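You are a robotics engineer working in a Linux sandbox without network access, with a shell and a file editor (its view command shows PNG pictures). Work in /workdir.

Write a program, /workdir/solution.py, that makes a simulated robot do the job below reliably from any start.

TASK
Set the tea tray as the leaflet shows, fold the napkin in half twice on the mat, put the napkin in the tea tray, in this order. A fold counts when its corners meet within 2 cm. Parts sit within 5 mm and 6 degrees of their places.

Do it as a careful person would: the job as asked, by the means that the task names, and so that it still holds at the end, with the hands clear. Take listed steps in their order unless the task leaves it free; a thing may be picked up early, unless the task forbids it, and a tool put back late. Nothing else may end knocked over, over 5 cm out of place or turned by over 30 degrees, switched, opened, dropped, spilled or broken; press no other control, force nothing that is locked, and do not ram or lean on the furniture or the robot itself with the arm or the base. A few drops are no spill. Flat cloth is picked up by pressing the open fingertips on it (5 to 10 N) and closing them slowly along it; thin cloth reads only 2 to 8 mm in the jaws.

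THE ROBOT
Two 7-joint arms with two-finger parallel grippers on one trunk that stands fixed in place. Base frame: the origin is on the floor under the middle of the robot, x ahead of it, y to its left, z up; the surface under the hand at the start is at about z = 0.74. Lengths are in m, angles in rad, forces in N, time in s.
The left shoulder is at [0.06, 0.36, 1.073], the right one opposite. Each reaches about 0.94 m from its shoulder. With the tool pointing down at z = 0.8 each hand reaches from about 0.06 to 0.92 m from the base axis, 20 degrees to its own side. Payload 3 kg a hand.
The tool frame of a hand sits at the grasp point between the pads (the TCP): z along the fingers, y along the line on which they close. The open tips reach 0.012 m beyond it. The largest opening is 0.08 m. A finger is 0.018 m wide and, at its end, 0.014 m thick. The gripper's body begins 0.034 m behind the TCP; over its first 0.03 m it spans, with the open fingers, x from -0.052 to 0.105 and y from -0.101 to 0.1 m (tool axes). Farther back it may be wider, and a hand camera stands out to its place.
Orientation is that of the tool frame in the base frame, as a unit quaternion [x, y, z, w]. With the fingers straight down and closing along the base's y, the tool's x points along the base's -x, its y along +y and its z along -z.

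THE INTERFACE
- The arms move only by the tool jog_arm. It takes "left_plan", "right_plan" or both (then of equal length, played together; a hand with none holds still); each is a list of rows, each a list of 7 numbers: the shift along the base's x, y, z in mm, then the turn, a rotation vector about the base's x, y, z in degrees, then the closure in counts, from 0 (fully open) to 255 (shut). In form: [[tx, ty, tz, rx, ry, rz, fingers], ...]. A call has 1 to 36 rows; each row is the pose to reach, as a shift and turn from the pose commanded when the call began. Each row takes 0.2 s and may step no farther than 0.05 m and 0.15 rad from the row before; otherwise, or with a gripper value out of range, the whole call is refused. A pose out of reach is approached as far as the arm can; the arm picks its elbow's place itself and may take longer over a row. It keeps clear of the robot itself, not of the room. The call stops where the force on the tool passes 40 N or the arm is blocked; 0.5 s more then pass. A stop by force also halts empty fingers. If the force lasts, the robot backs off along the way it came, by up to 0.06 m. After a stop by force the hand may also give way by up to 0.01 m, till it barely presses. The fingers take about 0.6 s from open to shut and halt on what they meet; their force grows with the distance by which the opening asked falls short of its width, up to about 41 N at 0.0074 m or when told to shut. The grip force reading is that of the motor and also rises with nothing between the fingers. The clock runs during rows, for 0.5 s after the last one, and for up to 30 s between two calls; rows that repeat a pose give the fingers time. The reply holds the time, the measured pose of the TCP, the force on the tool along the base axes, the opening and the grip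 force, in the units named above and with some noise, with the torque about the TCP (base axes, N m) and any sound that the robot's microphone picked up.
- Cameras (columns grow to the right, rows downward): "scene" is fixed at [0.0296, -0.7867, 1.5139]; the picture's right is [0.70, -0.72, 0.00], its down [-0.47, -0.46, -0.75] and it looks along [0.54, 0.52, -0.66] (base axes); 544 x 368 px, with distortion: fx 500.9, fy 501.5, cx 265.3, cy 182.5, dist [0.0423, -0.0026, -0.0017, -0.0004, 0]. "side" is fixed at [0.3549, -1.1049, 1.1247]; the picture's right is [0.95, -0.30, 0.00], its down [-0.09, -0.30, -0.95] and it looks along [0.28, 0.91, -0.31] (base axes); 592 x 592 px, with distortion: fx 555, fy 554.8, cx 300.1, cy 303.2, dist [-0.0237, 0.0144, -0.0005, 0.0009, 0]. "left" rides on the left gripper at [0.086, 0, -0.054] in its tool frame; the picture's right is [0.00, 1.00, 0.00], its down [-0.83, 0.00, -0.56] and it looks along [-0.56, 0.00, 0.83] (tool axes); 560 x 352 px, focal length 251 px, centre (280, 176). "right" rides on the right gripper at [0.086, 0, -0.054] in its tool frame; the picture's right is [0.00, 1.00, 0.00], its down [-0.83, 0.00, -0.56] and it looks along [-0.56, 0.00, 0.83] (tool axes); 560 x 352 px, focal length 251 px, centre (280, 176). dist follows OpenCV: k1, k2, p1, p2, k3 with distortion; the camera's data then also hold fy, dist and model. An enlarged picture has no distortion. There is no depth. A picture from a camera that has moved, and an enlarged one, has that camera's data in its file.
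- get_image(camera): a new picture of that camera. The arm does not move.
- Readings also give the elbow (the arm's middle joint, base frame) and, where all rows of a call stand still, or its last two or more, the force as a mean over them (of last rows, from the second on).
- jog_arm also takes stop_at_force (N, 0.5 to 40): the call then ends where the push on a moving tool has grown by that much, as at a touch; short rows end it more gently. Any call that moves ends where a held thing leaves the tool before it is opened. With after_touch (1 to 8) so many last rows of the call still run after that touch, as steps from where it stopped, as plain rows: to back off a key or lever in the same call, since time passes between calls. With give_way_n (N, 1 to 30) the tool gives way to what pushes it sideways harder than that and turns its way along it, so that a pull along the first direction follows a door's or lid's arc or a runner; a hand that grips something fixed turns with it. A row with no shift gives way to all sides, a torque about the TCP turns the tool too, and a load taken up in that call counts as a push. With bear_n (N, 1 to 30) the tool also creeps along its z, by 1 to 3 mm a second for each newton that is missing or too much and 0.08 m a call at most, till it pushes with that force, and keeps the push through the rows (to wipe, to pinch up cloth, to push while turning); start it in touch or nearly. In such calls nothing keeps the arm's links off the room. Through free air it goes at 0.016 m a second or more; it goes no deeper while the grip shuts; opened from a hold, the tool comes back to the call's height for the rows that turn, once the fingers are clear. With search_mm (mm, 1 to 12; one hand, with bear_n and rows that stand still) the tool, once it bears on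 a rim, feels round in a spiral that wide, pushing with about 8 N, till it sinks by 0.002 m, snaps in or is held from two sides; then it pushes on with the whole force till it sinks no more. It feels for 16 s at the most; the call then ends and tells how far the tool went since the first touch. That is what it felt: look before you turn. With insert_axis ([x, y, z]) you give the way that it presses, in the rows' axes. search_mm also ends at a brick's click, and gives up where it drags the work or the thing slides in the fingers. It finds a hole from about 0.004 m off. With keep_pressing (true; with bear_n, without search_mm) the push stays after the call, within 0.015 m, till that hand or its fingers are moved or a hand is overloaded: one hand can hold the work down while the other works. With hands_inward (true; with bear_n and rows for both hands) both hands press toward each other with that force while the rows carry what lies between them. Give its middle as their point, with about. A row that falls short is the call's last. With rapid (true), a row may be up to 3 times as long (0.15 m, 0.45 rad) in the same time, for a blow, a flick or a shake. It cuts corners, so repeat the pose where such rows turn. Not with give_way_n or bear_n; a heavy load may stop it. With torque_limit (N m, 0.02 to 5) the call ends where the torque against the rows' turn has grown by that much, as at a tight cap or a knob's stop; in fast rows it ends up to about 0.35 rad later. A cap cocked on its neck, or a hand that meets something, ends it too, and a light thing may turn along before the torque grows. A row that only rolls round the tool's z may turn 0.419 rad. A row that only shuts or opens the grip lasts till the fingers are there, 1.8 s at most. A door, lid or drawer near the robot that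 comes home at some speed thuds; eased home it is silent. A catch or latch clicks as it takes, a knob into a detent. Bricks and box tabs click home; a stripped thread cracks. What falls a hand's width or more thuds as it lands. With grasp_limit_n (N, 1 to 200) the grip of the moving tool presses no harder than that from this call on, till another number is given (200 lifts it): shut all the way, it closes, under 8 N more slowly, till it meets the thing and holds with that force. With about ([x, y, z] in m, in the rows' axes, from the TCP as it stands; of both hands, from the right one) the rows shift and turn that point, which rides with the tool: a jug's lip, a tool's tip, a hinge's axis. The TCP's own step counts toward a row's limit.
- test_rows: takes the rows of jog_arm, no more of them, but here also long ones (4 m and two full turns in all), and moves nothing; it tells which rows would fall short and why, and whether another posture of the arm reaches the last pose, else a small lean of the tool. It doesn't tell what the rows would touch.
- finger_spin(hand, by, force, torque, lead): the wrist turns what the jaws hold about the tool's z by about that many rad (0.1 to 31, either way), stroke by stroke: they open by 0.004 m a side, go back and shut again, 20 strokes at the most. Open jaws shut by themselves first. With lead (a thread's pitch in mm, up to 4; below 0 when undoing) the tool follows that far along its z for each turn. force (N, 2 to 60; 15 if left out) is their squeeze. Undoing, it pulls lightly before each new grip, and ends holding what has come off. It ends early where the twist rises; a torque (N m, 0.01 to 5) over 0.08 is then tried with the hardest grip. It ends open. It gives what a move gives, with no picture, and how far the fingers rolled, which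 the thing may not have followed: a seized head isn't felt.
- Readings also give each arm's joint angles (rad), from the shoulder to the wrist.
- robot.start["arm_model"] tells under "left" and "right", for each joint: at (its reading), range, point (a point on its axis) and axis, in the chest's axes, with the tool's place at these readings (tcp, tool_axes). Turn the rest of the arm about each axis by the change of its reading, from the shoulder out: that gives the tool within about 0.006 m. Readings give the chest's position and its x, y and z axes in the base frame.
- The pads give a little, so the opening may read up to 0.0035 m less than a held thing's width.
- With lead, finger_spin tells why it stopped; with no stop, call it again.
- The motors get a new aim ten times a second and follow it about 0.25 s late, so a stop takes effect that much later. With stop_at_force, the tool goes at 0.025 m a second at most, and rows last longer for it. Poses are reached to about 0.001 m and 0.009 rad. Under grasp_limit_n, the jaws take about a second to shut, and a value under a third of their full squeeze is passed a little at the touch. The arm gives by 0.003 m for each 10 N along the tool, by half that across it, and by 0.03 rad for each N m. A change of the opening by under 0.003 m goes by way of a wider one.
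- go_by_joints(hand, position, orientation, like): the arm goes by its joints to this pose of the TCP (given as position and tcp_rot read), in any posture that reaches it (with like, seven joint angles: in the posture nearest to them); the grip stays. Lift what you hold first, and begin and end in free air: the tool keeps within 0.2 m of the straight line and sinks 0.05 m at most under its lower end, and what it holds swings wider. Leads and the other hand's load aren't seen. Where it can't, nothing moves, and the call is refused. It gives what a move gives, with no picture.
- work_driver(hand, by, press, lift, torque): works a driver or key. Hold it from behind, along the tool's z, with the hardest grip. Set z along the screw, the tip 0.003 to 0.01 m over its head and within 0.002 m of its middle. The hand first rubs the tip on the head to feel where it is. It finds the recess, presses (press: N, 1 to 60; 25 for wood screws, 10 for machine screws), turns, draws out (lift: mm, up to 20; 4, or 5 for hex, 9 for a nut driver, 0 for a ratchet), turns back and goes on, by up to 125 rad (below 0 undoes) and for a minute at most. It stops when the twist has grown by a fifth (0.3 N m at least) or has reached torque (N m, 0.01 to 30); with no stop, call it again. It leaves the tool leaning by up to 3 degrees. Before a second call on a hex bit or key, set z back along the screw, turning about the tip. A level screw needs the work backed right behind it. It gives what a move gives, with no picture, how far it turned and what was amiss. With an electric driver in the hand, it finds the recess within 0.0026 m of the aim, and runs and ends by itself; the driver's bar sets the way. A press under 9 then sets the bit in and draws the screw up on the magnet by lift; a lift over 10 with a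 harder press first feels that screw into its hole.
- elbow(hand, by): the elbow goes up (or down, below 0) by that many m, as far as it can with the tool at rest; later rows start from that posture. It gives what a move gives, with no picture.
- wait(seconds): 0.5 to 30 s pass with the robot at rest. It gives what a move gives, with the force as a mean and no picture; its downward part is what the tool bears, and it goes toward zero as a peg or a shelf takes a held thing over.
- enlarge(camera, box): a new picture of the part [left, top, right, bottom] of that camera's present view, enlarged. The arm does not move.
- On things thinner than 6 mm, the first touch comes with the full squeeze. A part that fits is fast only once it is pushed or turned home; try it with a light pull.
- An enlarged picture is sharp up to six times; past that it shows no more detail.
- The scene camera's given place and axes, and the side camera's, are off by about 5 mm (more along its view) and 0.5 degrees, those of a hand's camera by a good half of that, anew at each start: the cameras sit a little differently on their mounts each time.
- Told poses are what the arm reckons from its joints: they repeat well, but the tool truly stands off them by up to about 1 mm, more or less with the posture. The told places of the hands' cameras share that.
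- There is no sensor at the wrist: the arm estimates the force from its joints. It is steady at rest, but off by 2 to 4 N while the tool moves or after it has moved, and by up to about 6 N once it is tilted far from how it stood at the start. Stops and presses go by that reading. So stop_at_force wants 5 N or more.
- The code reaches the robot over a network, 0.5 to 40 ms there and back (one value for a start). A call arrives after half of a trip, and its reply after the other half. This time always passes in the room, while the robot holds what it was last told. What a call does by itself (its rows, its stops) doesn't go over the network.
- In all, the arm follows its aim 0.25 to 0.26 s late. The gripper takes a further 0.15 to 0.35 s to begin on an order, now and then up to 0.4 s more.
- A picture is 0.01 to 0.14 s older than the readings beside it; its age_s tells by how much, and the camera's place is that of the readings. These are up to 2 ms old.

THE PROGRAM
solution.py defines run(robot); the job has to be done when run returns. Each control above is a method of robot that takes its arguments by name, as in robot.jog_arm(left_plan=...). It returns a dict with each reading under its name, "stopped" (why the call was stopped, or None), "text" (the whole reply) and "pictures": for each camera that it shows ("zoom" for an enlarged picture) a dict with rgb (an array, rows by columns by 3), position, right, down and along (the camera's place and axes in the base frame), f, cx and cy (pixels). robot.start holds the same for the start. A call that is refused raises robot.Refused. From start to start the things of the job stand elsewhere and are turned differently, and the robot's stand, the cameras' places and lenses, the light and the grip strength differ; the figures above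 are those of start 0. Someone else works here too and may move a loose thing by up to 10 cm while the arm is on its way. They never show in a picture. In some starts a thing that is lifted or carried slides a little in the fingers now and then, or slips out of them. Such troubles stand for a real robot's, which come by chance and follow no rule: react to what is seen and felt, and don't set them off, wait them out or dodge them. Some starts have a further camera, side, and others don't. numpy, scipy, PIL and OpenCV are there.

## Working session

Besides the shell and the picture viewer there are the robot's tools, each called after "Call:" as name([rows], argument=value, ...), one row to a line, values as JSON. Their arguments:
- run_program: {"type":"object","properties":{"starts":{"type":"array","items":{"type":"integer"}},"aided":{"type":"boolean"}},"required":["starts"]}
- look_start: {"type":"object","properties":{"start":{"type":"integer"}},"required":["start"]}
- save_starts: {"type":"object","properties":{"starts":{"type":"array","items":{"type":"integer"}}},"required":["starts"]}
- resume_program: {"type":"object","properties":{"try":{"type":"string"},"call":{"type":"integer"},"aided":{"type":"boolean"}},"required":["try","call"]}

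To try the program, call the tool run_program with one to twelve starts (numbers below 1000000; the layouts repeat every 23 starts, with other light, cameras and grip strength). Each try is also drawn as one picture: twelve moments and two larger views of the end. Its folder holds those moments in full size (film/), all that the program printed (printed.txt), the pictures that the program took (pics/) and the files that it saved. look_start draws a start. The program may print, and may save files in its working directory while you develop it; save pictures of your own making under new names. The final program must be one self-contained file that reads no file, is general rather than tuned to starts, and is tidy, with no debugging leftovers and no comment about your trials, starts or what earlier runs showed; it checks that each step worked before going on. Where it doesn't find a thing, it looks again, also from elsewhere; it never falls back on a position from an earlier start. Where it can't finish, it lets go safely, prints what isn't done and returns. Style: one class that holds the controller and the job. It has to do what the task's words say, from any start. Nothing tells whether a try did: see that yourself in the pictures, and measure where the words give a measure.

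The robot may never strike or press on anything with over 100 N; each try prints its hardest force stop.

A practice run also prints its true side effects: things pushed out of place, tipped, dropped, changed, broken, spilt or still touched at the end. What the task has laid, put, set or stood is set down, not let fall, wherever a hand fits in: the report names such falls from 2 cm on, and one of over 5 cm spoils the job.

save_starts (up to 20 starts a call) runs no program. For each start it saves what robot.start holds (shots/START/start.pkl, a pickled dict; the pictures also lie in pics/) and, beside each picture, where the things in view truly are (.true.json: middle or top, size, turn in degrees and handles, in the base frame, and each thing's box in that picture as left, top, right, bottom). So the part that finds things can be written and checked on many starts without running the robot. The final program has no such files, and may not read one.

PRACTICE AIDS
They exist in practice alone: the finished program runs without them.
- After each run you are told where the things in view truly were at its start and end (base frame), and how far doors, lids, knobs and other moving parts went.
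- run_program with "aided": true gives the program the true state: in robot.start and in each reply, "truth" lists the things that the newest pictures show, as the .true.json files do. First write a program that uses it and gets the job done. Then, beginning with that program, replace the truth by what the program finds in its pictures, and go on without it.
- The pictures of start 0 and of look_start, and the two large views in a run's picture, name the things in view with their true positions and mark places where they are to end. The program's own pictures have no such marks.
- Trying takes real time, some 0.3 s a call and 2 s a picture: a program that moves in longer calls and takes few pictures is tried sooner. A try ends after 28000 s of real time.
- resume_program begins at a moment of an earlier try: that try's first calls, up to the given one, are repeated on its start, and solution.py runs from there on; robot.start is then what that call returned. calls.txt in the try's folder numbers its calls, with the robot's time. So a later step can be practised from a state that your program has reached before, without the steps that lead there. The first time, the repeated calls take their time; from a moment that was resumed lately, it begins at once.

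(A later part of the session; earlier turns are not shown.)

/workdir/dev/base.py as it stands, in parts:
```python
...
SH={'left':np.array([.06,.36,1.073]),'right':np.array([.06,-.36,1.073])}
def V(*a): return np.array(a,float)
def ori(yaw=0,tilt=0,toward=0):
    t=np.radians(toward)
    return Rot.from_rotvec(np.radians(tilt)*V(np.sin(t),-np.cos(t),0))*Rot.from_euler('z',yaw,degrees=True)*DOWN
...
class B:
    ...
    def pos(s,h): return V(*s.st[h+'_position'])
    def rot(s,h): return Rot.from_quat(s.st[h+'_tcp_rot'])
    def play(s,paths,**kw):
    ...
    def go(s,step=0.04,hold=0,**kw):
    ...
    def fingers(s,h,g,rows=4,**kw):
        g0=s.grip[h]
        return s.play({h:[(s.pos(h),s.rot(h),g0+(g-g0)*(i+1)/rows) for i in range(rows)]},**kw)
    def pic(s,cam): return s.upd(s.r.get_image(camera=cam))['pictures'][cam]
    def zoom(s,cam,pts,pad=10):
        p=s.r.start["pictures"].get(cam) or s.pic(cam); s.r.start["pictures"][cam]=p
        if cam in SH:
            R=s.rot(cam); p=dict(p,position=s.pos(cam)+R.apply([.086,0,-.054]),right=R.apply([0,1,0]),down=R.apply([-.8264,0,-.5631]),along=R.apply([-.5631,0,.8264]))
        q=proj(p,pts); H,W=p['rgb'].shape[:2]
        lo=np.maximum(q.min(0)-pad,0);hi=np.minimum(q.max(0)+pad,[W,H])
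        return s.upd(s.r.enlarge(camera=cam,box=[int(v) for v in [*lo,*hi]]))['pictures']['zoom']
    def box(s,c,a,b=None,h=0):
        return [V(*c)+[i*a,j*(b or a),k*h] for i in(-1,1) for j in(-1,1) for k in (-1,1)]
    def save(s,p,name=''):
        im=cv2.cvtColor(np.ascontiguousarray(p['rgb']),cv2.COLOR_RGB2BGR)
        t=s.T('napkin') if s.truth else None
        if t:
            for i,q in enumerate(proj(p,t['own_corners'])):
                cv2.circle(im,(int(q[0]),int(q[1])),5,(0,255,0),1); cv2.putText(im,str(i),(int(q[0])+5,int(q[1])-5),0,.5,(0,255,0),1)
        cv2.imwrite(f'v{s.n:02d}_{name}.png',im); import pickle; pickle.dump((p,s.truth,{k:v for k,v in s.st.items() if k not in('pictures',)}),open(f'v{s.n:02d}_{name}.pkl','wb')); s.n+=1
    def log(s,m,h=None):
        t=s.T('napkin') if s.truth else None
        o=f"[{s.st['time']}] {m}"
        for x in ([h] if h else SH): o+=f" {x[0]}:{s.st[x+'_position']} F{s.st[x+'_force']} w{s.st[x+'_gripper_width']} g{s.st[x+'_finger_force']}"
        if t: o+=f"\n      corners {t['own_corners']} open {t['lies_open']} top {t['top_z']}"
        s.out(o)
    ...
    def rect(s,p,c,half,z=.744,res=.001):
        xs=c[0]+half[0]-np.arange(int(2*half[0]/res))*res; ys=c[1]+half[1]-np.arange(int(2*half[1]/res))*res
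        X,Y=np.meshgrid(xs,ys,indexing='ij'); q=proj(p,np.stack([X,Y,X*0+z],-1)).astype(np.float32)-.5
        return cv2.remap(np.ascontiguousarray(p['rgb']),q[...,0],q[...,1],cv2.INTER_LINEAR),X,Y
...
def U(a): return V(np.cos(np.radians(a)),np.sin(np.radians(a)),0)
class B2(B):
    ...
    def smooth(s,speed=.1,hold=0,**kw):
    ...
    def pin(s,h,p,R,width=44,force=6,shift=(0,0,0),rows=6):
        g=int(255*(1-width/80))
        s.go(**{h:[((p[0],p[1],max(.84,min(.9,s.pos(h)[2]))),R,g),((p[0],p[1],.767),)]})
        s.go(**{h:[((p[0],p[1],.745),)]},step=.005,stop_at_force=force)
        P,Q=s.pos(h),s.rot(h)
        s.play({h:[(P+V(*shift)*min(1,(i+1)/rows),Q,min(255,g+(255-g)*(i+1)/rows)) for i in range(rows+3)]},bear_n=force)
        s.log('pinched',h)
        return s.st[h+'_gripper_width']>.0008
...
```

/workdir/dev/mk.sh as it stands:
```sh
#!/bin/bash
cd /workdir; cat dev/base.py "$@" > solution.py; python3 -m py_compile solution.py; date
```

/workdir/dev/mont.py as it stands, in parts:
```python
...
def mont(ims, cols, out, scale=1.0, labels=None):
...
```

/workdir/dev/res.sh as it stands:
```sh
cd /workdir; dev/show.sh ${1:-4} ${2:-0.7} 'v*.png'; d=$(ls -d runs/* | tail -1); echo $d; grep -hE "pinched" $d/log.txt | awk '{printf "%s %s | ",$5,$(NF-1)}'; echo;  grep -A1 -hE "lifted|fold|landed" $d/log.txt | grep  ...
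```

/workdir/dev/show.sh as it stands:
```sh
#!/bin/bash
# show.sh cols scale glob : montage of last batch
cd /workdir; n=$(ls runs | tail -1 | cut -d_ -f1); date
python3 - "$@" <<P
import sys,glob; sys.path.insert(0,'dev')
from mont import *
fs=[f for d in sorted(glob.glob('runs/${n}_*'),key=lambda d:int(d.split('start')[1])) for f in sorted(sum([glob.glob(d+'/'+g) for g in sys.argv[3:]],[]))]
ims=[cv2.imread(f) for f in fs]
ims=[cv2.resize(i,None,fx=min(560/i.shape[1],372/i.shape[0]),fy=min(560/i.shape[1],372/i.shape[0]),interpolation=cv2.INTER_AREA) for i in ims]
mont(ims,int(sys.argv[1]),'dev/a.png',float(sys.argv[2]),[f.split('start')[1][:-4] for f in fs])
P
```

```bash
cd /workdir; cat dev/mont.py; python3 - <<'P'
import sys,glob; sys.path.insert(0,'dev')
from mont import *
fs=['runs/009_start9/v00_top.png','runs/009_start9/v01_lay.png','runs/009_start9/v02_tri.png','runs/009_start9/v05_flat.png','runs/010_start9/v02_flat.png','runs/010_start9/v07_fold1.png']
ims=[cv2.imread(f) for f in fs]; print([i.shape for i in ims])
ims=[cv2.resize(i,(640,420),interpolation=cv2.INTER_AREA) for i in ims]
mont(ims,3,'dev/a.png',1,[f[5:] for f in fs])
P
```

```text
import sys, cv2, numpy as np
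def mont(ims, cols, out, scale=1.0, labels=None):
    ims=[cv2.imread(i) if isinstance(i,str) else i for i in ims]
    ims=[cv2.resize(i,None,fx=scale,fy=scale,interpolation=cv2.INTER_AREA if scale<1 else cv2.INTER_CUBIC) for i in ims]
    h=max(i.shape[0] for i in ims); w=max(i.shape[1] for i in ims)
    rows=(len(ims)+cols-1)//cols
    M=np.zeros((rows*h,cols*w,3),np.uint8)
    for k,i in enumerate(ims):
        if i.ndim==2: i=cv2.cvtColor(i,cv2.COLOR_GRAY2BGR)
        r,c=divmod(k,cols); M[r*h:r*h+i.shape[0],c*w:c*w+i.shape[1]]=i
        if labels: cv2.putText(M,str(labels[k]),(c*w+4,r*h+16),0,0.55,(0,255,255),2)
    cv2.imwrite(out,M)
if __name__=='__main__':
    out,cols,scale=sys.argv[1],int(sys.argv[2]),float(sys.argv[3])
    fs=sys.argv[4:]
    mont(fs,cols,out,scale,[f.split('/')[-1][:-4] for f in fs])
[(352, 560, 3), (352, 560, 3), (352, 560, 3), (352, 560, 3), (352, 560, 3), (352, 560, 3)]
```

View /workdir/dev/a.png

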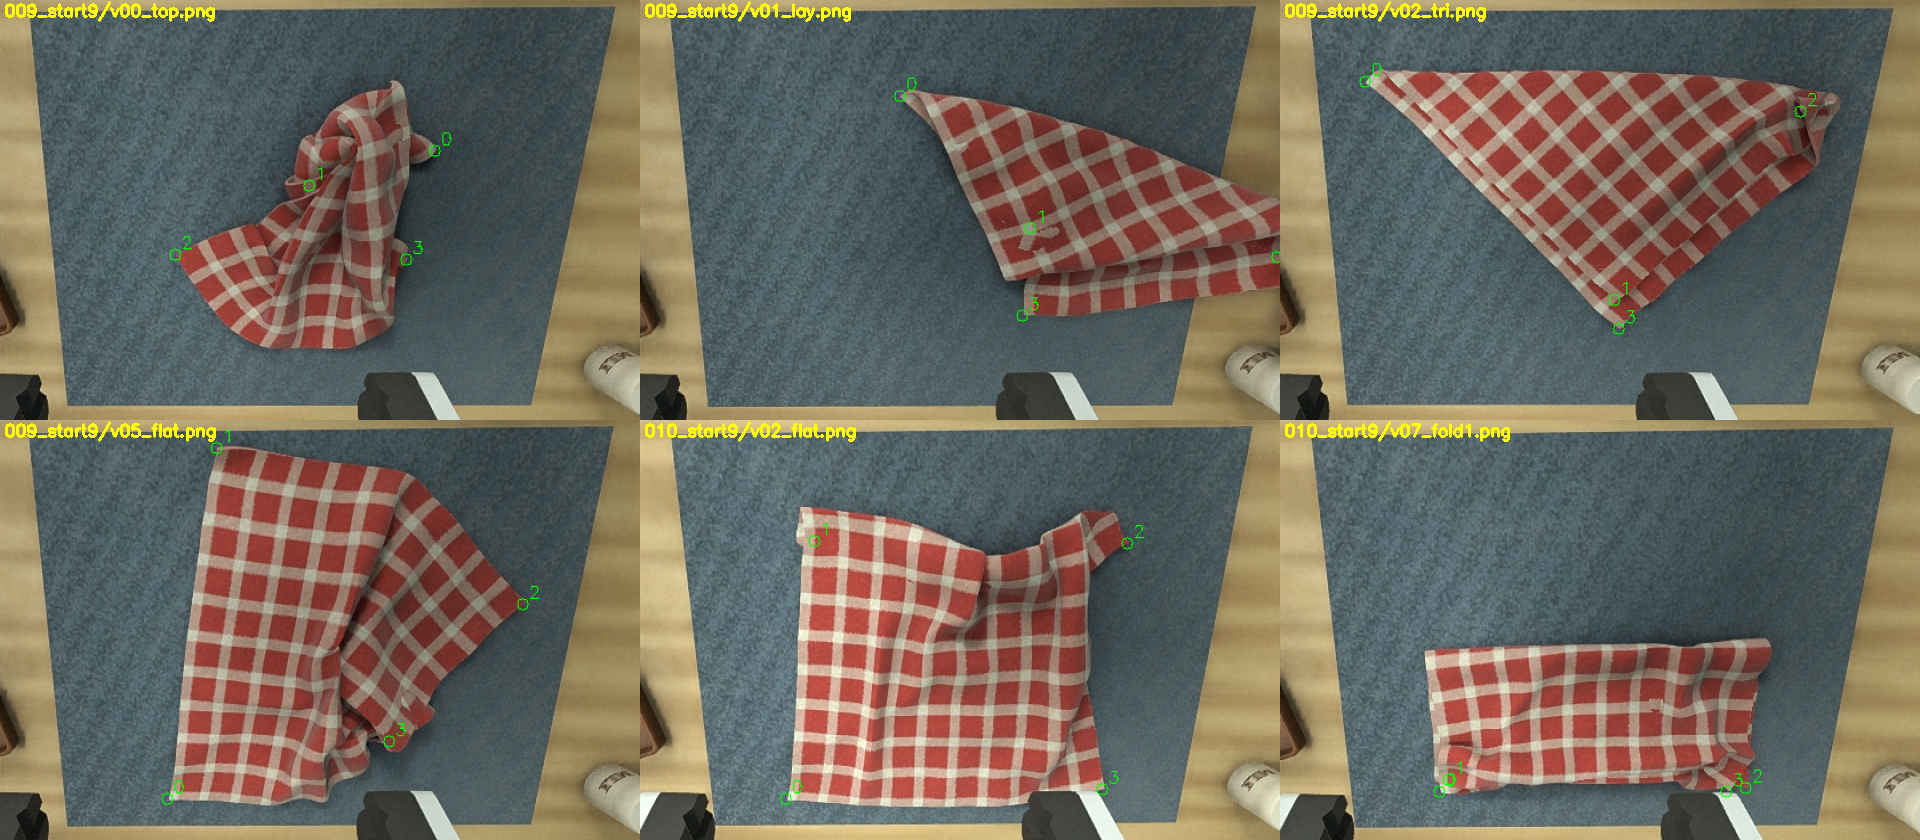

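```bash
cd /workdir; cut -c1-90 runs/010_start9/calls.txt | sed -n 38,75p; grep -A1 flat runs/010_start9/log.txt; python3 -c "import mujoco" ; python3 - <<'P'
import pickle
p,t,st=pickle.load(open('runs/010_start9/v02_flat.pkl','rb')); print(st['time'],[x for x in t if x['name']=='napkin'])
P
```

```text
38 98.6 s jog_arm
39 98.6 s enlarge
40 104.2 s jog_arm
41 106.2 s jog_arm
42 109.1 s jog_arm
43 112.8 s jog_arm
44 116.2 s jog_arm
45 118.8 s jog_arm
46 120.2 s jog_arm
47 122.6 s jog_arm
48 122.6 s get_image
49 125.9 s jog_arm
50 127.3 s jog_arm
51 129.6 s jog_arm
52 130.6 s jog_arm
53 131.7 s jog_arm
54 133.1 s jog_arm
55 135.4 s jog_arm
56 135.4 s get_image
57 141.2 s jog_arm
58 146.5 s jog_arm
59 148.4 s jog_arm
60 151.4 s jog_arm
61 154.7 s jog_arm
62 154.7 s get_image
63 154.8 s enlarge
64 157.9 s jog_arm
65 160.6 s jog_arm
66 162.0 s jog_arm
67 164.3 s jog_arm
68 165.3 s jog_arm
69 166.6 s jog_arm
70 168.0 s jog_arm
71 170.3 s jog_arm
72 170.3 s get_image
73 173.1 s jog_arm
74 174.4 s jog_arm
75 176.8 s jog_arm
[154.7] flat r:[0.4998, 0.0155, 1.0499] F[-0.4, 1.8, 1.2] w0.08 g0.0
      corners [[0.673, -0.073, 0.745], [0.422, -0.034, 0.744], [0.426, 0.249, 0.747], [0.655, 0.252, 0.759]] open 0.7 top 0.778
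154.7 [{'name': 'napkin', 'centre': [0.526, 0.096, 0.75], 'corners': [[0.673, -0.073, 0.745], [0.655, 0.252, 0.759], [0.401, 0.231, 0.749], [0.395, -0.044, 0.753]], 'top_z': 0.778, 'own_corners': [[0.673, -0.073, 0.745], [0.422, -0.034, 0.744], [0.426, 0.249, 0.747], [0.655, 0.252, 0.759]], 'lies_open': 0.7}]
```

```bash
cd /workdir; cat > dev/f0.py <<'P'
class F(E):
    def ang(s,v): return np.degrees(np.arctan2(v[1],v[0]))
    def pin2(s,L,R,width=44,force=6,rows=6):
        g=int(255*(1-width/80)); A={'left':L,'right':R}
        s.go(**{h:[((a[0][0],a[0][1],max(.86,s.pos(h)[2])),a[1],g),((a[0][0],a[0][1],.80),)] for h,a in A.items()})
        for h,a in A.items():
            s.go(**{h:[((a[0][0],a[0][1],.769),)]})
            s.go(**{h:[((a[0][0],a[0][1],.745),)]},step=.005,stop_at_force=force)
            P,Q=s.pos(h),s.rot(h); sh=V(*a[2]) if len(a)>2 else V(0,0,0)
            s.play({h:[(P+sh*min(1,(i+1)/rows),Q,min(255,g+(255-g)*(i+1)/rows)) for i in range(rows+3)]},bear_n=force)
        s.log('pinched')
    def spread(s,h,w=44,force=4,shift=(0,0,0),rows=6):
        P=s.pos(h); s.go(**{h:[((P[0],P[1],.745),)]},step=.005,stop_at_force=5)
        P,Q=s.pos(h),s.rot(h); g=255*(1-w/80)
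        s.play({h:[(P+V(*shift)*min(1,(i+1)/rows),Q,255+(g-255)*min(1,(i+1)/rows)) for i in range(rows+2)]},bear_n=force)
        s.log('spread',h)
    def rise(s,hs=('left','right'),dz=.08):
        s.go(**{h:[(s.pos(h)+[0,0,dz],)] for h in hs},step=.025)
    def look(s,name):
        m=s.m; a,b=s.pos('left'),s.pos('right')
        s.go(left=[((a[0],a[1],max(a[2],.9)),),((.5,.42,1.05),ori(-45))],right=[((b[0],b[1],max(b[2],.9)),),((m[0]-.02,m[1]-.12,1.05),ori(0,-20,0),0)])
        p=s.zoom('right',s.box(m,.19,.25)); s.save(p,name); s.log(name,'right'); return p
P
cat > dev/f1.py <<'P'
def run(robot):
    s=F(robot); m=s.m
    s.go(right=[((.5,-.25,1.05),ori(90))],left=[((.5,.4,1.05),ori(-90))])
    A,Bc=V(.655,.252,0),V(.673,-.073,0)
    s.pin2((A+.032*U(-125),ori(-125)),(Bc+.032*U(132),ori(132)),width=56)
    d=.135
    two=lambda *w,**k: s.smooth(left=[((x,m[1]+d,z),ori(-135)) for x,z in w],right=[((x,m[1]-d,z),ori(135)) for x,z in w],**k)
    two((.60,.85),(.45,1.05),(.30,1.09),hold=3)
    s.log('hang'); s.save(s.zoom('scene',s.box([.3,.1,.9],.1,.18,.18)),'hang')
    two((.40,1.0),(.66,.765))
    s.spread('left',56); s.spread('right',56); s.rise()
    s.look('flat')
    C=s.C(); o=np.argsort(C[:,0]); near=sorted(o[:2],key=lambda i:-C[i,1]); far=sorted(o[2:],key=lambda i:-C[i,1])
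    Q=[]
    for n,f,sg in zip(near,far,(1,-1)):
        e=C[f]-C[n]; e[2]=0; e/=np.linalg.norm(e); a=s.ang(e)
        Q.append((C[n]+.16*e+.022*U(a-90*sg),ori(a-90*sg)))
    s.go(right=[((.5,-.2,1.0),ori(90))],left=[((.5,.35,1.0),ori(-90))])
    s.pin2(*Q,width=48)
    s.d=np.linalg.norm(s.pos('left')-s.pos('right'))/2
    x=s.pos('left')[0]
    s.two((x,.85),(x-.06,.94),hold=3)
    s.log('hang'); s.save(s.zoom('scene',s.box([x-.06,.1,.85],.1,.18,.12)),'hang'); s.save(s.pic('left'),'hang')
    s.two((x+.02,.87),(x+.14,.765),speed=.08)
    s.log('landed'); s.save(s.pic('left'),'land')
    s.play({h:[(s.pos(h),s.rot(h),255-i*20) for i in range(1,7)] for h in SH})
    s.save(s.pic('left'),'open')
    s.rise()
    s.look('fold1')
P
dev/mk.sh dev/f0.py dev/f1.py
```

```text
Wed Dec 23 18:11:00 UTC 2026
```

Call:
resume_program(try="010_start9", call=63, aided=true)

```text
start 9: the program ran to its end; ended at 247 s after 38 calls; force stops 0; side effects: none; picture: runs/016_start9/film.png
truly, at the start (base frame, m): tea tray middle [0.512, -0.371, 0.751], turned -162.0 degrees; tea caddy middle [0.826, 0.295, 0.776], turned -46.0 degrees; sugar tin middle [0.432, 0.463, 0.767], turned 3.0 degrees; milk powder tin middle [0.66, 0.414, 0.765], turned -51.0 degrees; enamel cup middle [0.539, 0.498, 0.771], turned 101.0 degrees; napkin middle [0.502, 0.113, 0.76], its own corners [[0.448, 0.207, 0.744], [0.479, 0.094, 0.744], [0.543, -0.033, 0.744], [0.547, 0.193, 0.744]], 31% lying open; mat top [0.52, 0.095, 0.743], turned -90.0 degrees; tea tray top [0.548, -0.36, 0.746], turned -162.0 degrees; tea tray leaflet middle [0.849, -0.033, 0.873], turned -99.0 degrees
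truly, at the end (base frame, m): tea tray middle [0.512, -0.371, 0.751], turned -162.0 degrees; tea caddy middle [0.826, 0.295, 0.776], turned -46.0 degrees; sugar tin middle [0.432, 0.463, 0.767], turned 3.0 degrees; milk powder tin middle [0.66, 0.414, 0.765], turned -51.0 degrees; enamel cup middle [0.539, 0.498, 0.771], turned 101.0 degrees; napkin middle [0.576, 0.126, 0.752], its own corners [[0.677, 0.028, 0.744], [0.403, 0.048, 0.754], [0.552, 0.222, 0.752], [0.646, 0.187, 0.744]], 56% lying open; mat top [0.52, 0.095, 0.743], turned -90.0 degrees; tea tray top [0.548, -0.36, 0.746], turned -162.0 degrees; tea tray leaflet middle [0.872, -0.033, 0.873], turned -97.0 degrees
```

```bash
cd /workdir; dev/res.sh 4 0.8
```

```text
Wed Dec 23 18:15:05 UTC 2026
runs/016_start9
0.7569] w0.0024 | 0.7569] w0.0 | 
      corners [[0.677, 0.028, 0.744], [0.403, 0.048, 0.754], [0.553, 0.222, 0.752], [0.646, 0.187, 0.744]] open 0.56 top 0.775
      corners [[0.677, 0.028, 0.744], [0.403, 0.048, 0.754], [0.552, 0.222, 0.752], [0.646, 0.187, 0.744]] open 0.56 top 0.774
```

View /workdir/dev/a.png

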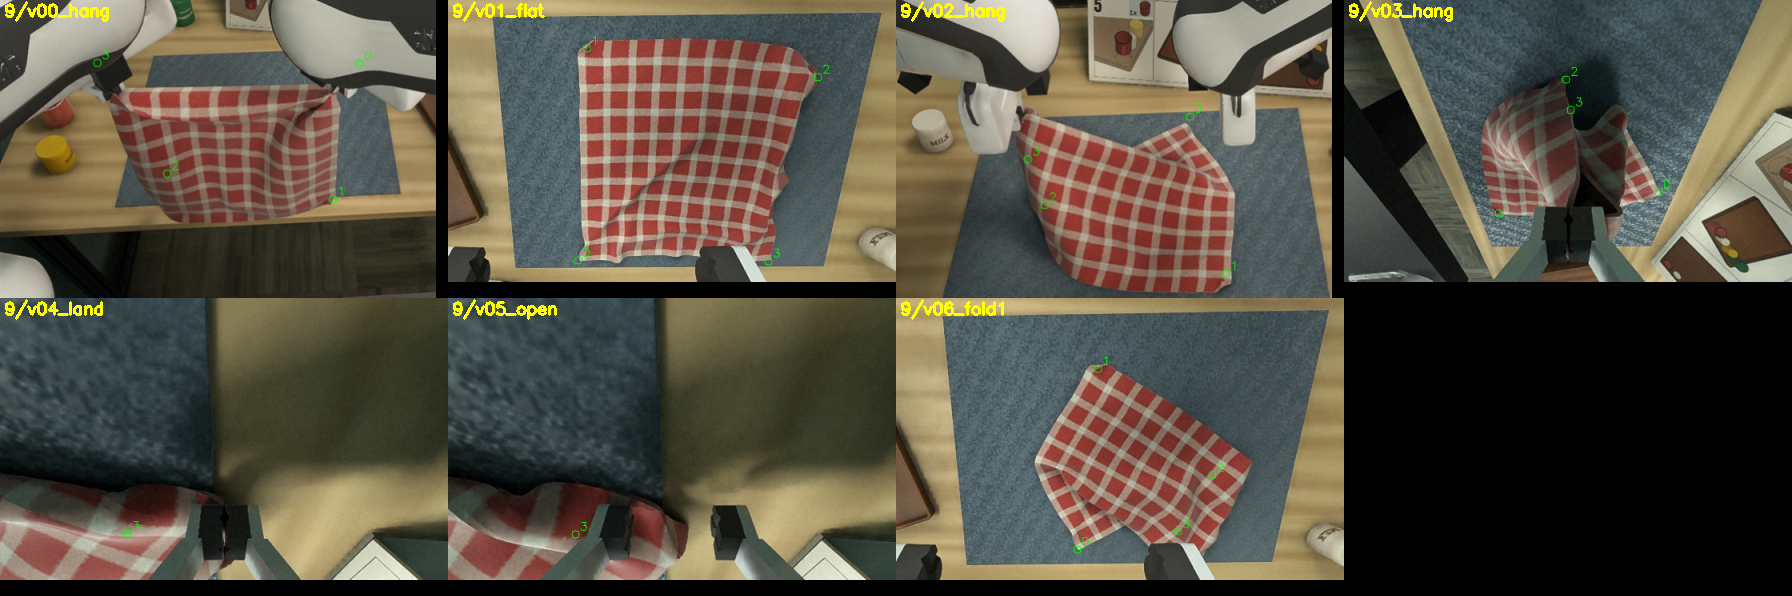

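```bash
cd /workdir; cut -c1-260 runs/016_start9/log.txt; cat runs/016_start9/calls.txt | sed -n 63,102p | tr '\n' ';'
```

```text
  stopped: stopped in row 4 (left hand): the force on the tool changed by as much as was asked; the c
  stopped: stopped in row 5 (right hand): the force on the tool changed by as much as was asked; the 
[177.0] pinched l:[0.6367, 0.2241, 0.7569] F[1.6, -2.7, 0.0] w0.0022 g18.9 r:[0.6531, -0.0466, 0.7564] F[0.8, 5.1, 5.4] w0.0024 g5.6
      corners [[0.67, -0.065, 0.757], [0.423, -0.035, 0.744], [0.427, 0.249, 0.748], [0.655, 0.244, 0.765]] open 0.6 top 0.785
[183.5] hang l:[0.3011, 0.2306, 1.09] F[1.7, -6.2, -0.2] w0.0022 g18.6 r:[0.2984, -0.0413, 1.0857] F[-0.6, 5.4, 0.5] w0.0024 g5.7
      corners [[0.317, -0.059, 1.085], [0.285, -0.027, 0.808], [0.338, 0.24, 0.82], [0.322, 0.25, 1.096]] open 0.13 top 1.096
  stopped: stopped in row 4 (left hand): the force on the tool changed by as much as was asked; the c
[193.3] spread l:[0.6596, 0.2312, 0.7568] F[-0.7, 0.0, 2.0] w0.0554 g0.1
      corners [[0.676, -0.057, 0.76], [0.376, -0.033, 0.754], [0.412, 0.279, 0.744], [0.69, 0.255, 0.745]] open 0.84 top 0.771
  stopped: stopped in row 4 (right hand): the force on the tool changed by as much as was asked; the 
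[198.1] spread r:[0.6602, -0.0403, 0.7564] F[-1.5, -0.6, 3.2] w0.0562 g0.1
      corners [[0.689, -0.049, 0.746], [0.376, -0.033, 0.754], [0.412, 0.279, 0.744], [0.69, 0.254, 0.745]] open 0.86 top 0.771
[204.2] flat r:[0.5004, -0.0252, 1.0501] F[1.2, 0.4, 0.4] w0.08 g0.1
      corners [[0.689, -0.05, 0.746], [0.376, -0.033, 0.754], [0.412, 0.279, 0.744], [0.691, 0.255, 0.745]] open 0.86 top 0.771
  stopped: stopped in row 4 (left hand): the force on the tool changed by as much as was asked; the c
  stopped: stopped in row 4 (right hand): the force on the tool changed by as much as was asked; the 
[231.5] pinched l:[0.5698, 0.2428, 0.7569] F[3.6, -0.5, -0.8] w0.0016 g22.1 r:[0.5382, -0.0194, 0.7564] F[-1.1, -3.4, 6.2] w0.0 g10.8
      corners [[0.679, -0.061, 0.744], [0.38, -0.031, 0.754], [0.424, 0.282, 0.744], [0.679, 0.26, 0.746]] open 0.85 top 0.764
[235.0] hang l:[0.5099, 0.227, 0.9393] F[0.6, 0.5, -0.8] w0.0016 g21.1 r:[0.5087, -0.0375, 0.9376] F[-1.4, 0.2, 0.2] w0.0 g11.2
      corners [[0.677, 0.029, 0.744], [0.378, -0.016, 0.754], [0.509, 0.236, 0.745], [0.514, 0.238, 0.837]] open 0.56 top 0.939
[239.2] landed l:[0.7099, 0.2267, 0.7654] F[0.0, -1.7, -0.5] w0.0016 g22.1 r:[0.7097, -0.0372, 0.7651] F[-2.1, 1.0, 2.3] w0.0 g10.3
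      corners [[0.677, 0.028, 0.744], [0.403, 0.048, 0.754], [0.553, 0.222, 0.752], [0.646, 0.187, 0.744]] open 0.56 top 0.775
[246.9] fold1 r:[0.4995, -0.0252, 1.0498] F[-0.5, 0.0, 2.3] w0.0795 g0.0
      corners [[0.677, 0.028, 0.744], [0.403, 0.048, 0.754], [0.552, 0.222, 0.752], [0.646, 0.187, 0.744]] open 0.56 top 0.774
63 154.8 s enlarge;64 157.9 s jog_arm;65 161.2 s jog_arm;66 162.1 s jog_arm;67 163.5 s jog_arm;68 166.7 s jog_arm;69 167.4 s jog_arm;70 168.8 s jog_arm;71 177.0 s jog_arm;72 183.5 s jog_arm;73 183.5 s get_image;74 183.5 s enlarge;75 189.3 s jog_arm;76 190.6 s jog_arm;77 193.3 s jog_arm;78 194.6 s jog_arm;79 198.1 s jog_arm;80 199.4 s jog_arm;81 204.2 s jog_arm;82 204.2 s get_image;83 204.2 s enlarge;84 207.4 s jog_arm;85 210.1 s jog_arm;86 210.8 s jog_arm;87 212.3 s jog_arm;88 220.6 s jog_arm;89 221.3 s jog_arm;90 222.8 s jog_arm;91 231.5 s jog_arm;92 235.0 s jog_arm;93 235.0 s enlarge;94 235.1 s get_image;95 239.2 s jog_arm;96 239.2 s get_image;97 241.8 s jog_arm;98 241.8 s get_image;99 243.3 s jog_arm;100 246.9 s jog_arm;101 247.0 s enlarge;
```

```bash
cd /workdir; cat > dev/f1.py <<'P'
def run(robot):
    s=F(robot); m=s.m
    s.go(right=[((.5,-.25,1.05),ori(90))],left=[((.5,.4,1.05),ori(-90))])
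    A,Bc=V(.655,.252,0),V(.673,-.073,0)
    w=52; 
    s.pin2((A-.02*U(95)-(w/2000-.002)*U(5),ori(-85),-w/2000*U(5)),(Bc+.02*U(84)-(w/2000-.002)*U(-6),ori(84),-w/2000*U(-6)),width=w)
    s.d=.145
    s.two((.58,.85),(.45,1.05),(.30,1.09),hold=3)
    s.log('hang'); s.save(s.zoom('scene',s.box([.3,.1,.9],.1,.18,.18)),'hang')
    s.two((.38,1.0),(.64,.765))
    s.spread('left',w,shift=(w/2000,0,0)); s.spread('right',w,shift=(w/2000,0,0)); s.rise()
    s.look('flat')
    C=s.C(); o=np.argsort(C[:,0]); near=sorted(o[:2],key=lambda i:-C[i,1]); far=sorted(o[2:],key=lambda i:-C[i,1])
    Q=[]
    for n,f,sg in zip(near,far,(1,-1)):
        e=C[f]-C[n]; e[2]=0; e/=np.linalg.norm(e); a=s.ang(e)
        Q.append((C[n]+.16*e+.022*U(a-90*sg),ori(a-90*sg)))
    s.go(right=[((.5,-.2,1.0),ori(90))],left=[((.5,.35,1.0),ori(-90))])
    s.pin2(*Q,width=62)
    s.d=.142
    x=s.pos('left')[0]
    s.two((x,.88),(x-.02,.93),(x-.10,.93),hold=3)
    s.log('hang'); s.save(s.zoom('scene',s.box([x-.1,.1,.85],.1,.18,.12)),'hang'); s.save(s.pic('left'),'hang')
    s.two((x-.02,.87),(x+.10,.765),speed=.08)
    s.log('landed'); s.save(s.pic('left'),'land')
    s.play({h:[(s.pos(h),s.rot(h),255-i*20) for i in range(1,7)] for h in SH})
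    s.save(s.pic('left'),'open')
    s.rise()
    s.look('fold1')
P
dev/mk.sh dev/f0.py dev/f1.py
```

```text
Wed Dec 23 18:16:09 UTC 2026
```

Call:
resume_program(try="010_start9", call=63, aided=true)

```text
start 9: the program ran to its end; ended at 236 s after 38 calls; force stops 0; side effects: none; picture: runs/017_start9/film.png
truly, at the start (base frame, m): tea tray middle [0.512, -0.371, 0.751], turned -162.0 degrees; tea caddy middle [0.826, 0.295, 0.776], turned -46.0 degrees; sugar tin middle [0.432, 0.463, 0.767], turned 3.0 degrees; milk powder tin middle [0.66, 0.414, 0.765], turned -51.0 degrees; enamel cup middle [0.539, 0.498, 0.771], turned 101.0 degrees; napkin middle [0.502, 0.113, 0.76], its own corners [[0.448, 0.207, 0.744], [0.479, 0.094, 0.744], [0.543, -0.033, 0.744], [0.547, 0.193, 0.744]], 31% lying open; mat top [0.52, 0.095, 0.743], turned -90.0 degrees; tea tray top [0.548, -0.36, 0.746], turned -162.0 degrees; tea tray leaflet middle [0.849, -0.033, 0.873], turned -99.0 degrees
truly, at the end (base frame, m): tea tray middle [0.512, -0.371, 0.751], turned -162.0 degrees; tea caddy middle [0.826, 0.295, 0.776], turned -46.0 degrees; sugar tin middle [0.432, 0.463, 0.767], turned 3.0 degrees; milk powder tin middle [0.66, 0.414, 0.765], turned -51.0 degrees; enamel cup middle [0.539, 0.498, 0.771], turned 101.0 degrees; napkin middle [0.544, 0.093, 0.745], its own corners [[0.47, -0.085, 0.746], [0.483, -0.056, 0.758], [0.486, 0.269, 0.744], [0.449, 0.252, 0.744]], 53% lying open; mat top [0.52, 0.095, 0.743], turned -90.0 degrees; tea tray top [0.548, -0.36, 0.746], turned -162.0 degrees; tea tray leaflet middle [0.849, -0.033, 0.873], turned -99.0 degrees
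```

```bash
cd /workdir; dev/res.sh 4 0.8; grep pinched runs/017*/log.txt
```

```text
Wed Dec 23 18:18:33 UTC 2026
runs/017_start9
0.7569] w0.0021 | 0.7569] w0.0022 | 
      corners [[0.47, -0.085, 0.746], [0.483, -0.056, 0.758], [0.486, 0.269, 0.744], [0.449, 0.252, 0.744]] open 0.51 top 0.768
      corners [[0.47, -0.085, 0.746], [0.483, -0.056, 0.758], [0.486, 0.269, 0.744], [0.449, 0.252, 0.744]] open 0.53 top 0.76
[170.9] pinched l:[0.6075, 0.2276, 0.7569] F[1.5, 1.5, 0.9] w0.0024 g3.1 r:[0.6274, -0.0483, 0.7563] F[0.1, -0.9, 5.5] w0.0021 g22.1
[220.5] pinched l:[0.5167, 0.2415, 0.7569] F[1.3, 0.1, -0.6] w0.0024 g2.7 r:[0.5379, -0.0376, 0.7564] F[-2.4, -0.6, 6.0] w0.0022 g3.5
```

View /workdir/dev/a.png

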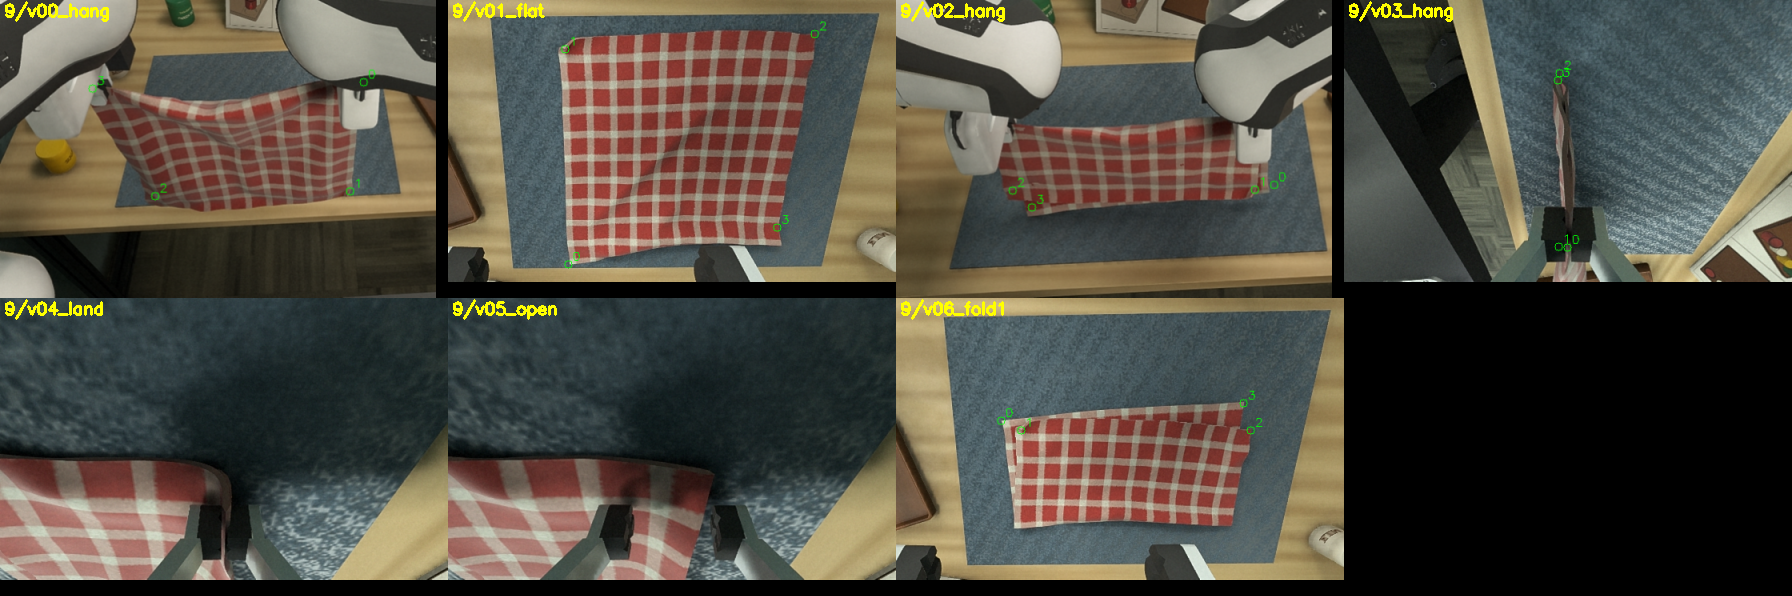

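```bash
cd /workdir; grep -v stopped runs/017*/log.txt | cut -c1-200; cat runs/017_start9/calls.txt | sed -n 80,102p | tr '\n' ';'; python3 - <<'P'
import pickle,cv2,numpy as np,sys
sys.path.insert(0,'dev')
exec(open('dev/base.py').read())
ims=[]
for f in ['runs/017_start9/v01_flat.pkl','runs/017_start9/v06_fold1.pkl']:
    p,t,st=pickle.load(open(f,'rb'))
    im,X,Y=B.rect(None,p,(.52,.095),(.2,.22),z=.746,res=.0005)
    im=cv2.cvtColor(im,cv2.COLOR_RGB2BGR)
    pts=[x for x in t if x['name']=='napkin'][0]['own_corners']+([[.5167,.2415,0],[.5379,-.0376,0]] if 'flat' in f else [])
    for c in pts: cv2.circle(im,(int((Y[0,0]-c[1])/.0005),int((X[0,0]-c[0])/.0005)),5,(0,255,0),2)
    ims.append(im)
cv2.imwrite('dev/b.png',np.hstack(ims))
P
```

```text
[170.9] pinched l:[0.6075, 0.2276, 0.7569] F[1.5, 1.5, 0.9] w0.0024 g3.1 r:[0.6274, -0.0483, 0.7563] F[0.1, -0.9, 5.5] w0.0021 g22.1
      corners [[0.64, -0.066, 0.743], [0.422, -0.034, 0.744], [0.426, 0.249, 0.747], [0.621, 0.253, 0.744]] open 0.64 top 0.778
[177.2] hang l:[0.3, 0.24, 1.0893] F[1.4, -0.6, -1.5] w0.0024 g2.5 r:[0.2979, -0.0494, 1.0874] F[0.1, 0.7, 0.7] w0.0021 g22.3
      corners [[0.308, -0.064, 1.061], [0.301, -0.055, 0.803], [0.312, 0.262, 0.795], [0.31, 0.264, 1.064]] open 0.11 top 1.092
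[186.0] spread l:[0.6659, 0.24, 0.7589] F[0.5, -0.7, -0.9] w0.0518 g0.1
      corners [[0.654, -0.065, 0.744], [0.374, -0.057, 0.757], [0.358, 0.268, 0.744], [0.636, 0.264, 0.744]] open 0.88 top 0.77
[189.5] spread r:[0.666, -0.0497, 0.7566] F[-3.7, -1.0, 5.2] w0.0515 g0.2
      corners [[0.698, -0.064, 0.743], [0.378, -0.058, 0.757], [0.358, 0.266, 0.744], [0.634, 0.262, 0.744]] open 0.91 top 0.764
[194.4] flat r:[0.4997, -0.0252, 1.0503] F[0.5, 0.7, 0.4] w0.0798 g0.1
      corners [[0.696, -0.062, 0.744], [0.378, -0.058, 0.757], [0.358, 0.266, 0.744], [0.633, 0.262, 0.744]] open 0.9 top 0.764
[220.5] pinched l:[0.5167, 0.2415, 0.7569] F[1.3, 0.1, -0.6] w0.0024 g2.7 r:[0.5379, -0.0376, 0.7564] F[-2.4, -0.6, 6.0] w0.0022 g3.5
      corners [[0.677, -0.067, 0.744], [0.407, -0.057, 0.757], [0.385, 0.268, 0.744], [0.63, 0.263, 0.744]] open 0.82 top 0.766
[224.4] hang l:[0.4173, 0.2372, 0.9293] F[1.8, 0.3, 0.2] w0.0024 g2.8 r:[0.4178, -0.048, 0.9276] F[-1.2, -0.9, 0.8] w0.0022 g4.5
      corners [[0.417, -0.083, 0.767], [0.401, -0.056, 0.78], [0.412, 0.27, 0.786], [0.408, 0.252, 0.749]] open 0.08 top 0.932
[228.6] landed l:[0.6161, 0.2366, 0.7654] F[0.5, -0.7, -0.7] w0.0026 g2.2 r:[0.6159, -0.047, 0.7654] F[-1.5, 0.2, 0.3] w0.0024 g3.9
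      corners [[0.47, -0.085, 0.746], [0.483, -0.056, 0.758], [0.486, 0.269, 0.744], [0.449, 0.252, 0.744]] open 0.51 top 0.768
[235.5] fold1 r:[0.5007, -0.0244, 1.0507] F[-0.4, 0.7, 0.5] w0.08 g0.0
      corners [[0.47, -0.085, 0.746], [0.483, -0.056, 0.758], [0.486, 0.269, 0.744], [0.449, 0.252, 0.744]] open 0.53 top 0.76
80 190.8 s jog_arm;81 194.4 s jog_arm;82 194.4 s get_image;83 194.4 s enlarge;84 197.6 s jog_arm;85 200.3 s jog_arm;86 201.0 s jog_arm;87 202.5 s jog_arm;88 210.4 s jog_arm;89 211.1 s jog_arm;90 212.6 s jog_arm;91 220.5 s jog_arm;92 224.4 s jog_arm;93 224.4 s enlarge;94 224.5 s get_image;95 228.6 s jog_arm;96 228.6 s get_image;97 230.6 s jog_arm;98 230.6 s get_image;99 232.0 s jog_arm;100 235.5 s jog_arm;101 235.5 s enlarge;
```

View /workdir/dev/b.png

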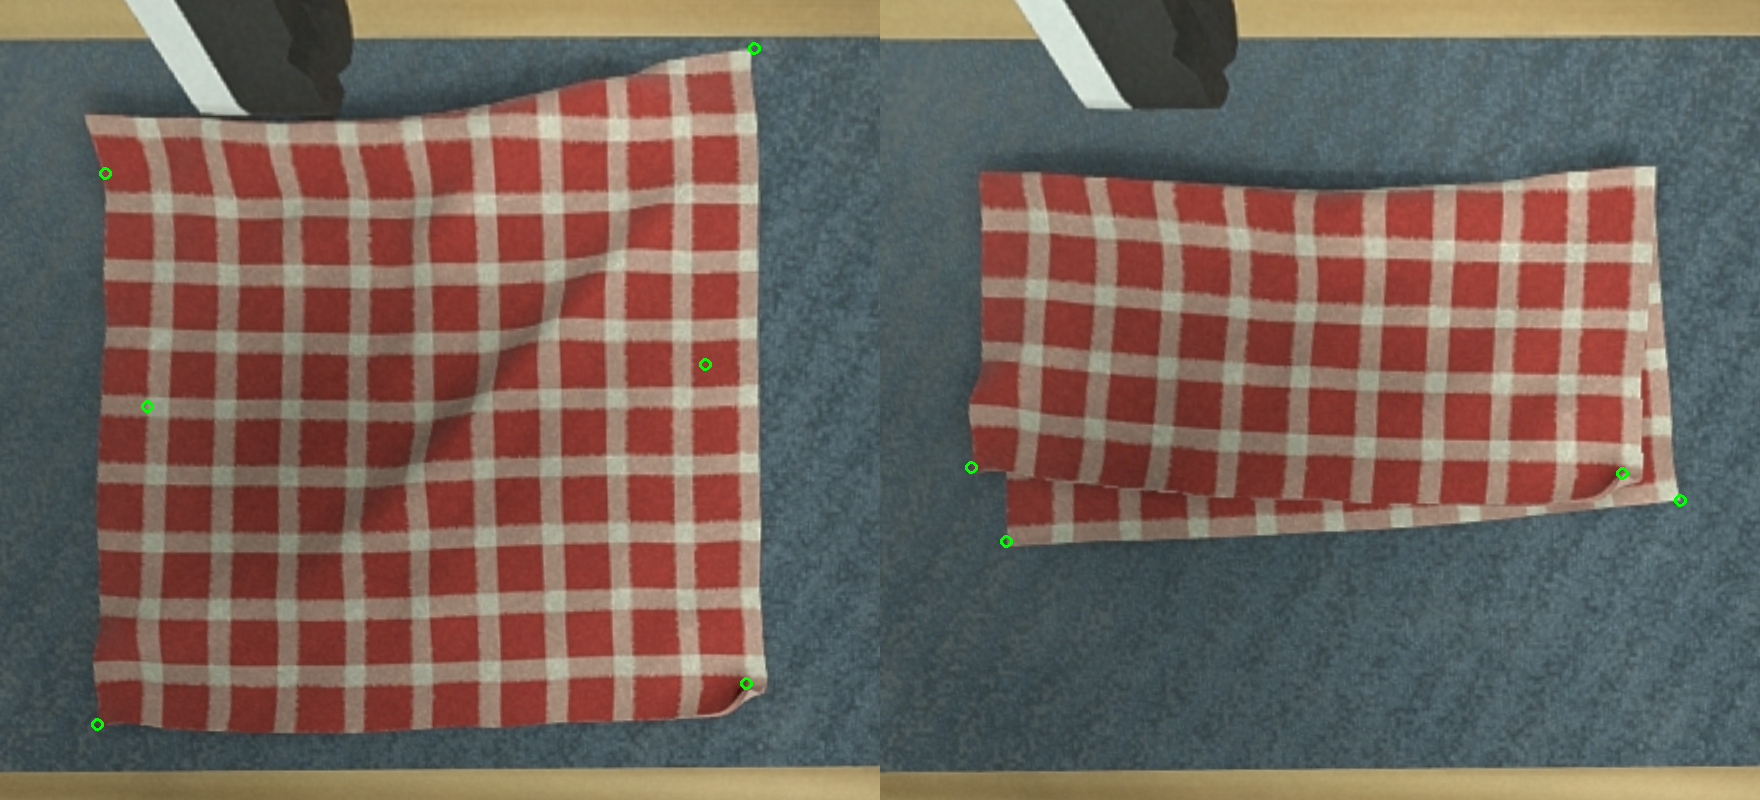

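```bash
cd /workdir; cat >> dev/f0.py <<'P'
    def touch(s,h,force=5):
        P=s.pos(h); s.go(**{h:[((P[0],P[1],min(P[2],.772)),)]}); s.go(**{h:[((P[0],P[1],.745),)]},step=.005,stop_at_force=force)
    def slide(s,L,R,force=4,g=200):
        A={h:a for h,a in (('left',L),('right',R)) if a}
        s.go(**{h:[((a[0][0],a[0][1],max(.86,s.pos(h)[2])),a[1],g),((a[0][0],a[0][1],.80),)] for h,a in A.items()})
        for h in A: s.touch(h)
        s.play({h:[(s.pos(h)+V(*a[2])*min(1,i/8),s.rot(h),g) for i in range(1,10)] for h,a in A.items()},bear_n=force)
        s.log('slid'); s.rise(tuple(A))
P
cat > dev/f2.py <<'P'
def run(robot):
    s=F(robot); m=s.m
    s.go(right=[((.5,-.2,1.0),ori(90))],left=[((.5,.35,1.0),ori(-90))])
    s.slide(((.51,.24),ori(-90),(-.033,-.014,0)),((.505,-.03),ori(90),(-.005,-.014,0)))
    s.look('slid')
    C=s.C(); y=C[:,1].mean()
    s.go(right=[((.5,-.3,1.0),ori(45))],left=[((.55,.2,1.0),ori(0))])
    s.pin('left',(.585,y),ori(0),76,force=7,rows=10)
    s.save(s.pic('left'),'pinch')
    s.smooth(left=[((.57,y,.85),),((.53,y,1.0),ori(0,25,0))],speed=.08,hold=3)
    s.log('hang'); s.save(s.zoom('scene',s.box([.53,y,.87],.15,.15,.13)),'hang'); s.save(s.pic('left'),'hang')
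    s.smooth(left=[((.55,y+.03,.93),),((.58,y+.2,.77),ori(0,10,0))],speed=.08)
    s.log('landed'); s.save(s.pic('left'),'land')
    s.fingers('left',120); s.rise(('left',))
    s.look('fold2')
P
dev/mk.sh dev/f0.py dev/f2.py
```

```text
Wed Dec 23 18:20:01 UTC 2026
```

Call:
resume_program(try="017_start9", call=101, aided=true)

```text
start 9: the program ran to its end; ended at 286 s after 26 calls; force stops 0; side effects: none; picture: runs/018_start9/film.png
truly, at the start (base frame, m): tea tray middle [0.512, -0.371, 0.751], turned -162.0 degrees; tea caddy middle [0.826, 0.295, 0.776], turned -46.0 degrees; sugar tin middle [0.432, 0.463, 0.767], turned 3.0 degrees; milk powder tin middle [0.66, 0.414, 0.765], turned -51.0 degrees; enamel cup middle [0.539, 0.498, 0.771], turned 101.0 degrees; napkin middle [0.502, 0.113, 0.76], its own corners [[0.448, 0.207, 0.744], [0.479, 0.094, 0.744], [0.543, -0.033, 0.744], [0.547, 0.193, 0.744]], 31% lying open; mat top [0.52, 0.095, 0.743], turned -90.0 degrees; tea tray top [0.548, -0.36, 0.746], turned -162.0 degrees; tea tray leaflet middle [0.849, -0.033, 0.873], turned -99.0 degrees
truly, at the end (base frame, m): tea tray middle [0.512, -0.371, 0.751], turned -162.0 degrees; tea caddy middle [0.826, 0.295, 0.776], turned -46.0 degrees; sugar tin middle [0.432, 0.463, 0.767], turned 3.0 degrees; milk powder tin middle [0.66, 0.414, 0.765], turned -51.0 degrees; enamel cup middle [0.539, 0.498, 0.771], turned 101.0 degrees; napkin middle [0.586, 0.213, 0.758], its own corners [[0.58, 0.087, 0.744], [0.51, 0.152, 0.759], [0.515, 0.165, 0.744], [0.627, 0.134, 0.751]], 26% lying open; mat top [0.52, 0.095, 0.743], turned -90.0 degrees; tea tray top [0.548, -0.36, 0.746], turned -162.0 degrees; tea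 tray leaflet middle [0.849, -0.033, 0.873], turned -99.0 degrees
```

```bash
cd /workdir; dev/show.sh 3 0.9 'v*.png'; grep -v stopped runs/018*/log.txt | cut -c1-200
```

```text
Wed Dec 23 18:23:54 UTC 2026
[248.6] slid l:[0.4785, 0.226, 0.7573] F[3.3, 2.0, 5.0] w0.0173 g0.0 r:[0.5004, -0.0436, 0.7571] F[-1.6, 0.1, 3.6] w0.0174 g0.1
      corners [[0.47, -0.085, 0.745], [0.477, -0.066, 0.759], [0.455, 0.255, 0.744], [0.449, 0.252, 0.744]] open 0.5 top 0.759
[253.5] slid r:[0.5006, -0.0239, 1.0503] F[-0.3, 1.1, 1.3] w0.08 g0.1
      corners [[0.47, -0.085, 0.744], [0.479, -0.069, 0.759], [0.452, 0.253, 0.744], [0.449, 0.252, 0.744]] open 0.5 top 0.759
[266.0] pinched l:[0.5859, 0.0875, 0.7567] F[0.0, 1.6, 7.3] w0.0021 g12.7
      corners [[0.478, -0.084, 0.745], [0.488, -0.041, 0.759], [0.473, 0.234, 0.745], [0.462, 0.251, 0.744]] open 0.41 top 0.785
[270.6] hang l:[0.5294, 0.0881, 0.9971] F[-0.9, 0.3, -1.2] w0.0021 g12.5 r:[0.4994, -0.3006, 1.0003] F[0.3, 0.6, 1.1] w0.08 g0.1
      corners [[0.581, 0.045, 0.781], [0.491, 0.061, 0.829], [0.49, 0.112, 0.816], [0.608, 0.128, 0.776]] open 0.14 top 1.012
[275.4] landed l:[0.5796, 0.2877, 0.7706] F[-0.4, -0.4, -0.7] w0.0021 g12.5 r:[0.4994, -0.3008, 1.0003] F[0.0, 0.2, 0.2] w0.08 g0.0
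      corners [[0.58, 0.087, 0.744], [0.509, 0.153, 0.759], [0.515, 0.166, 0.744], [0.628, 0.134, 0.751]] open 0.25 top 0.789
[286.2] fold2 r:[0.4995, -0.0259, 1.0501] F[0.4, 0.2, -0.1] w0.08 g0.0
      corners [[0.58, 0.087, 0.744], [0.51, 0.152, 0.759], [0.515, 0.165, 0.744], [0.627, 0.134, 0.751]] open 0.26 top 0.794
```

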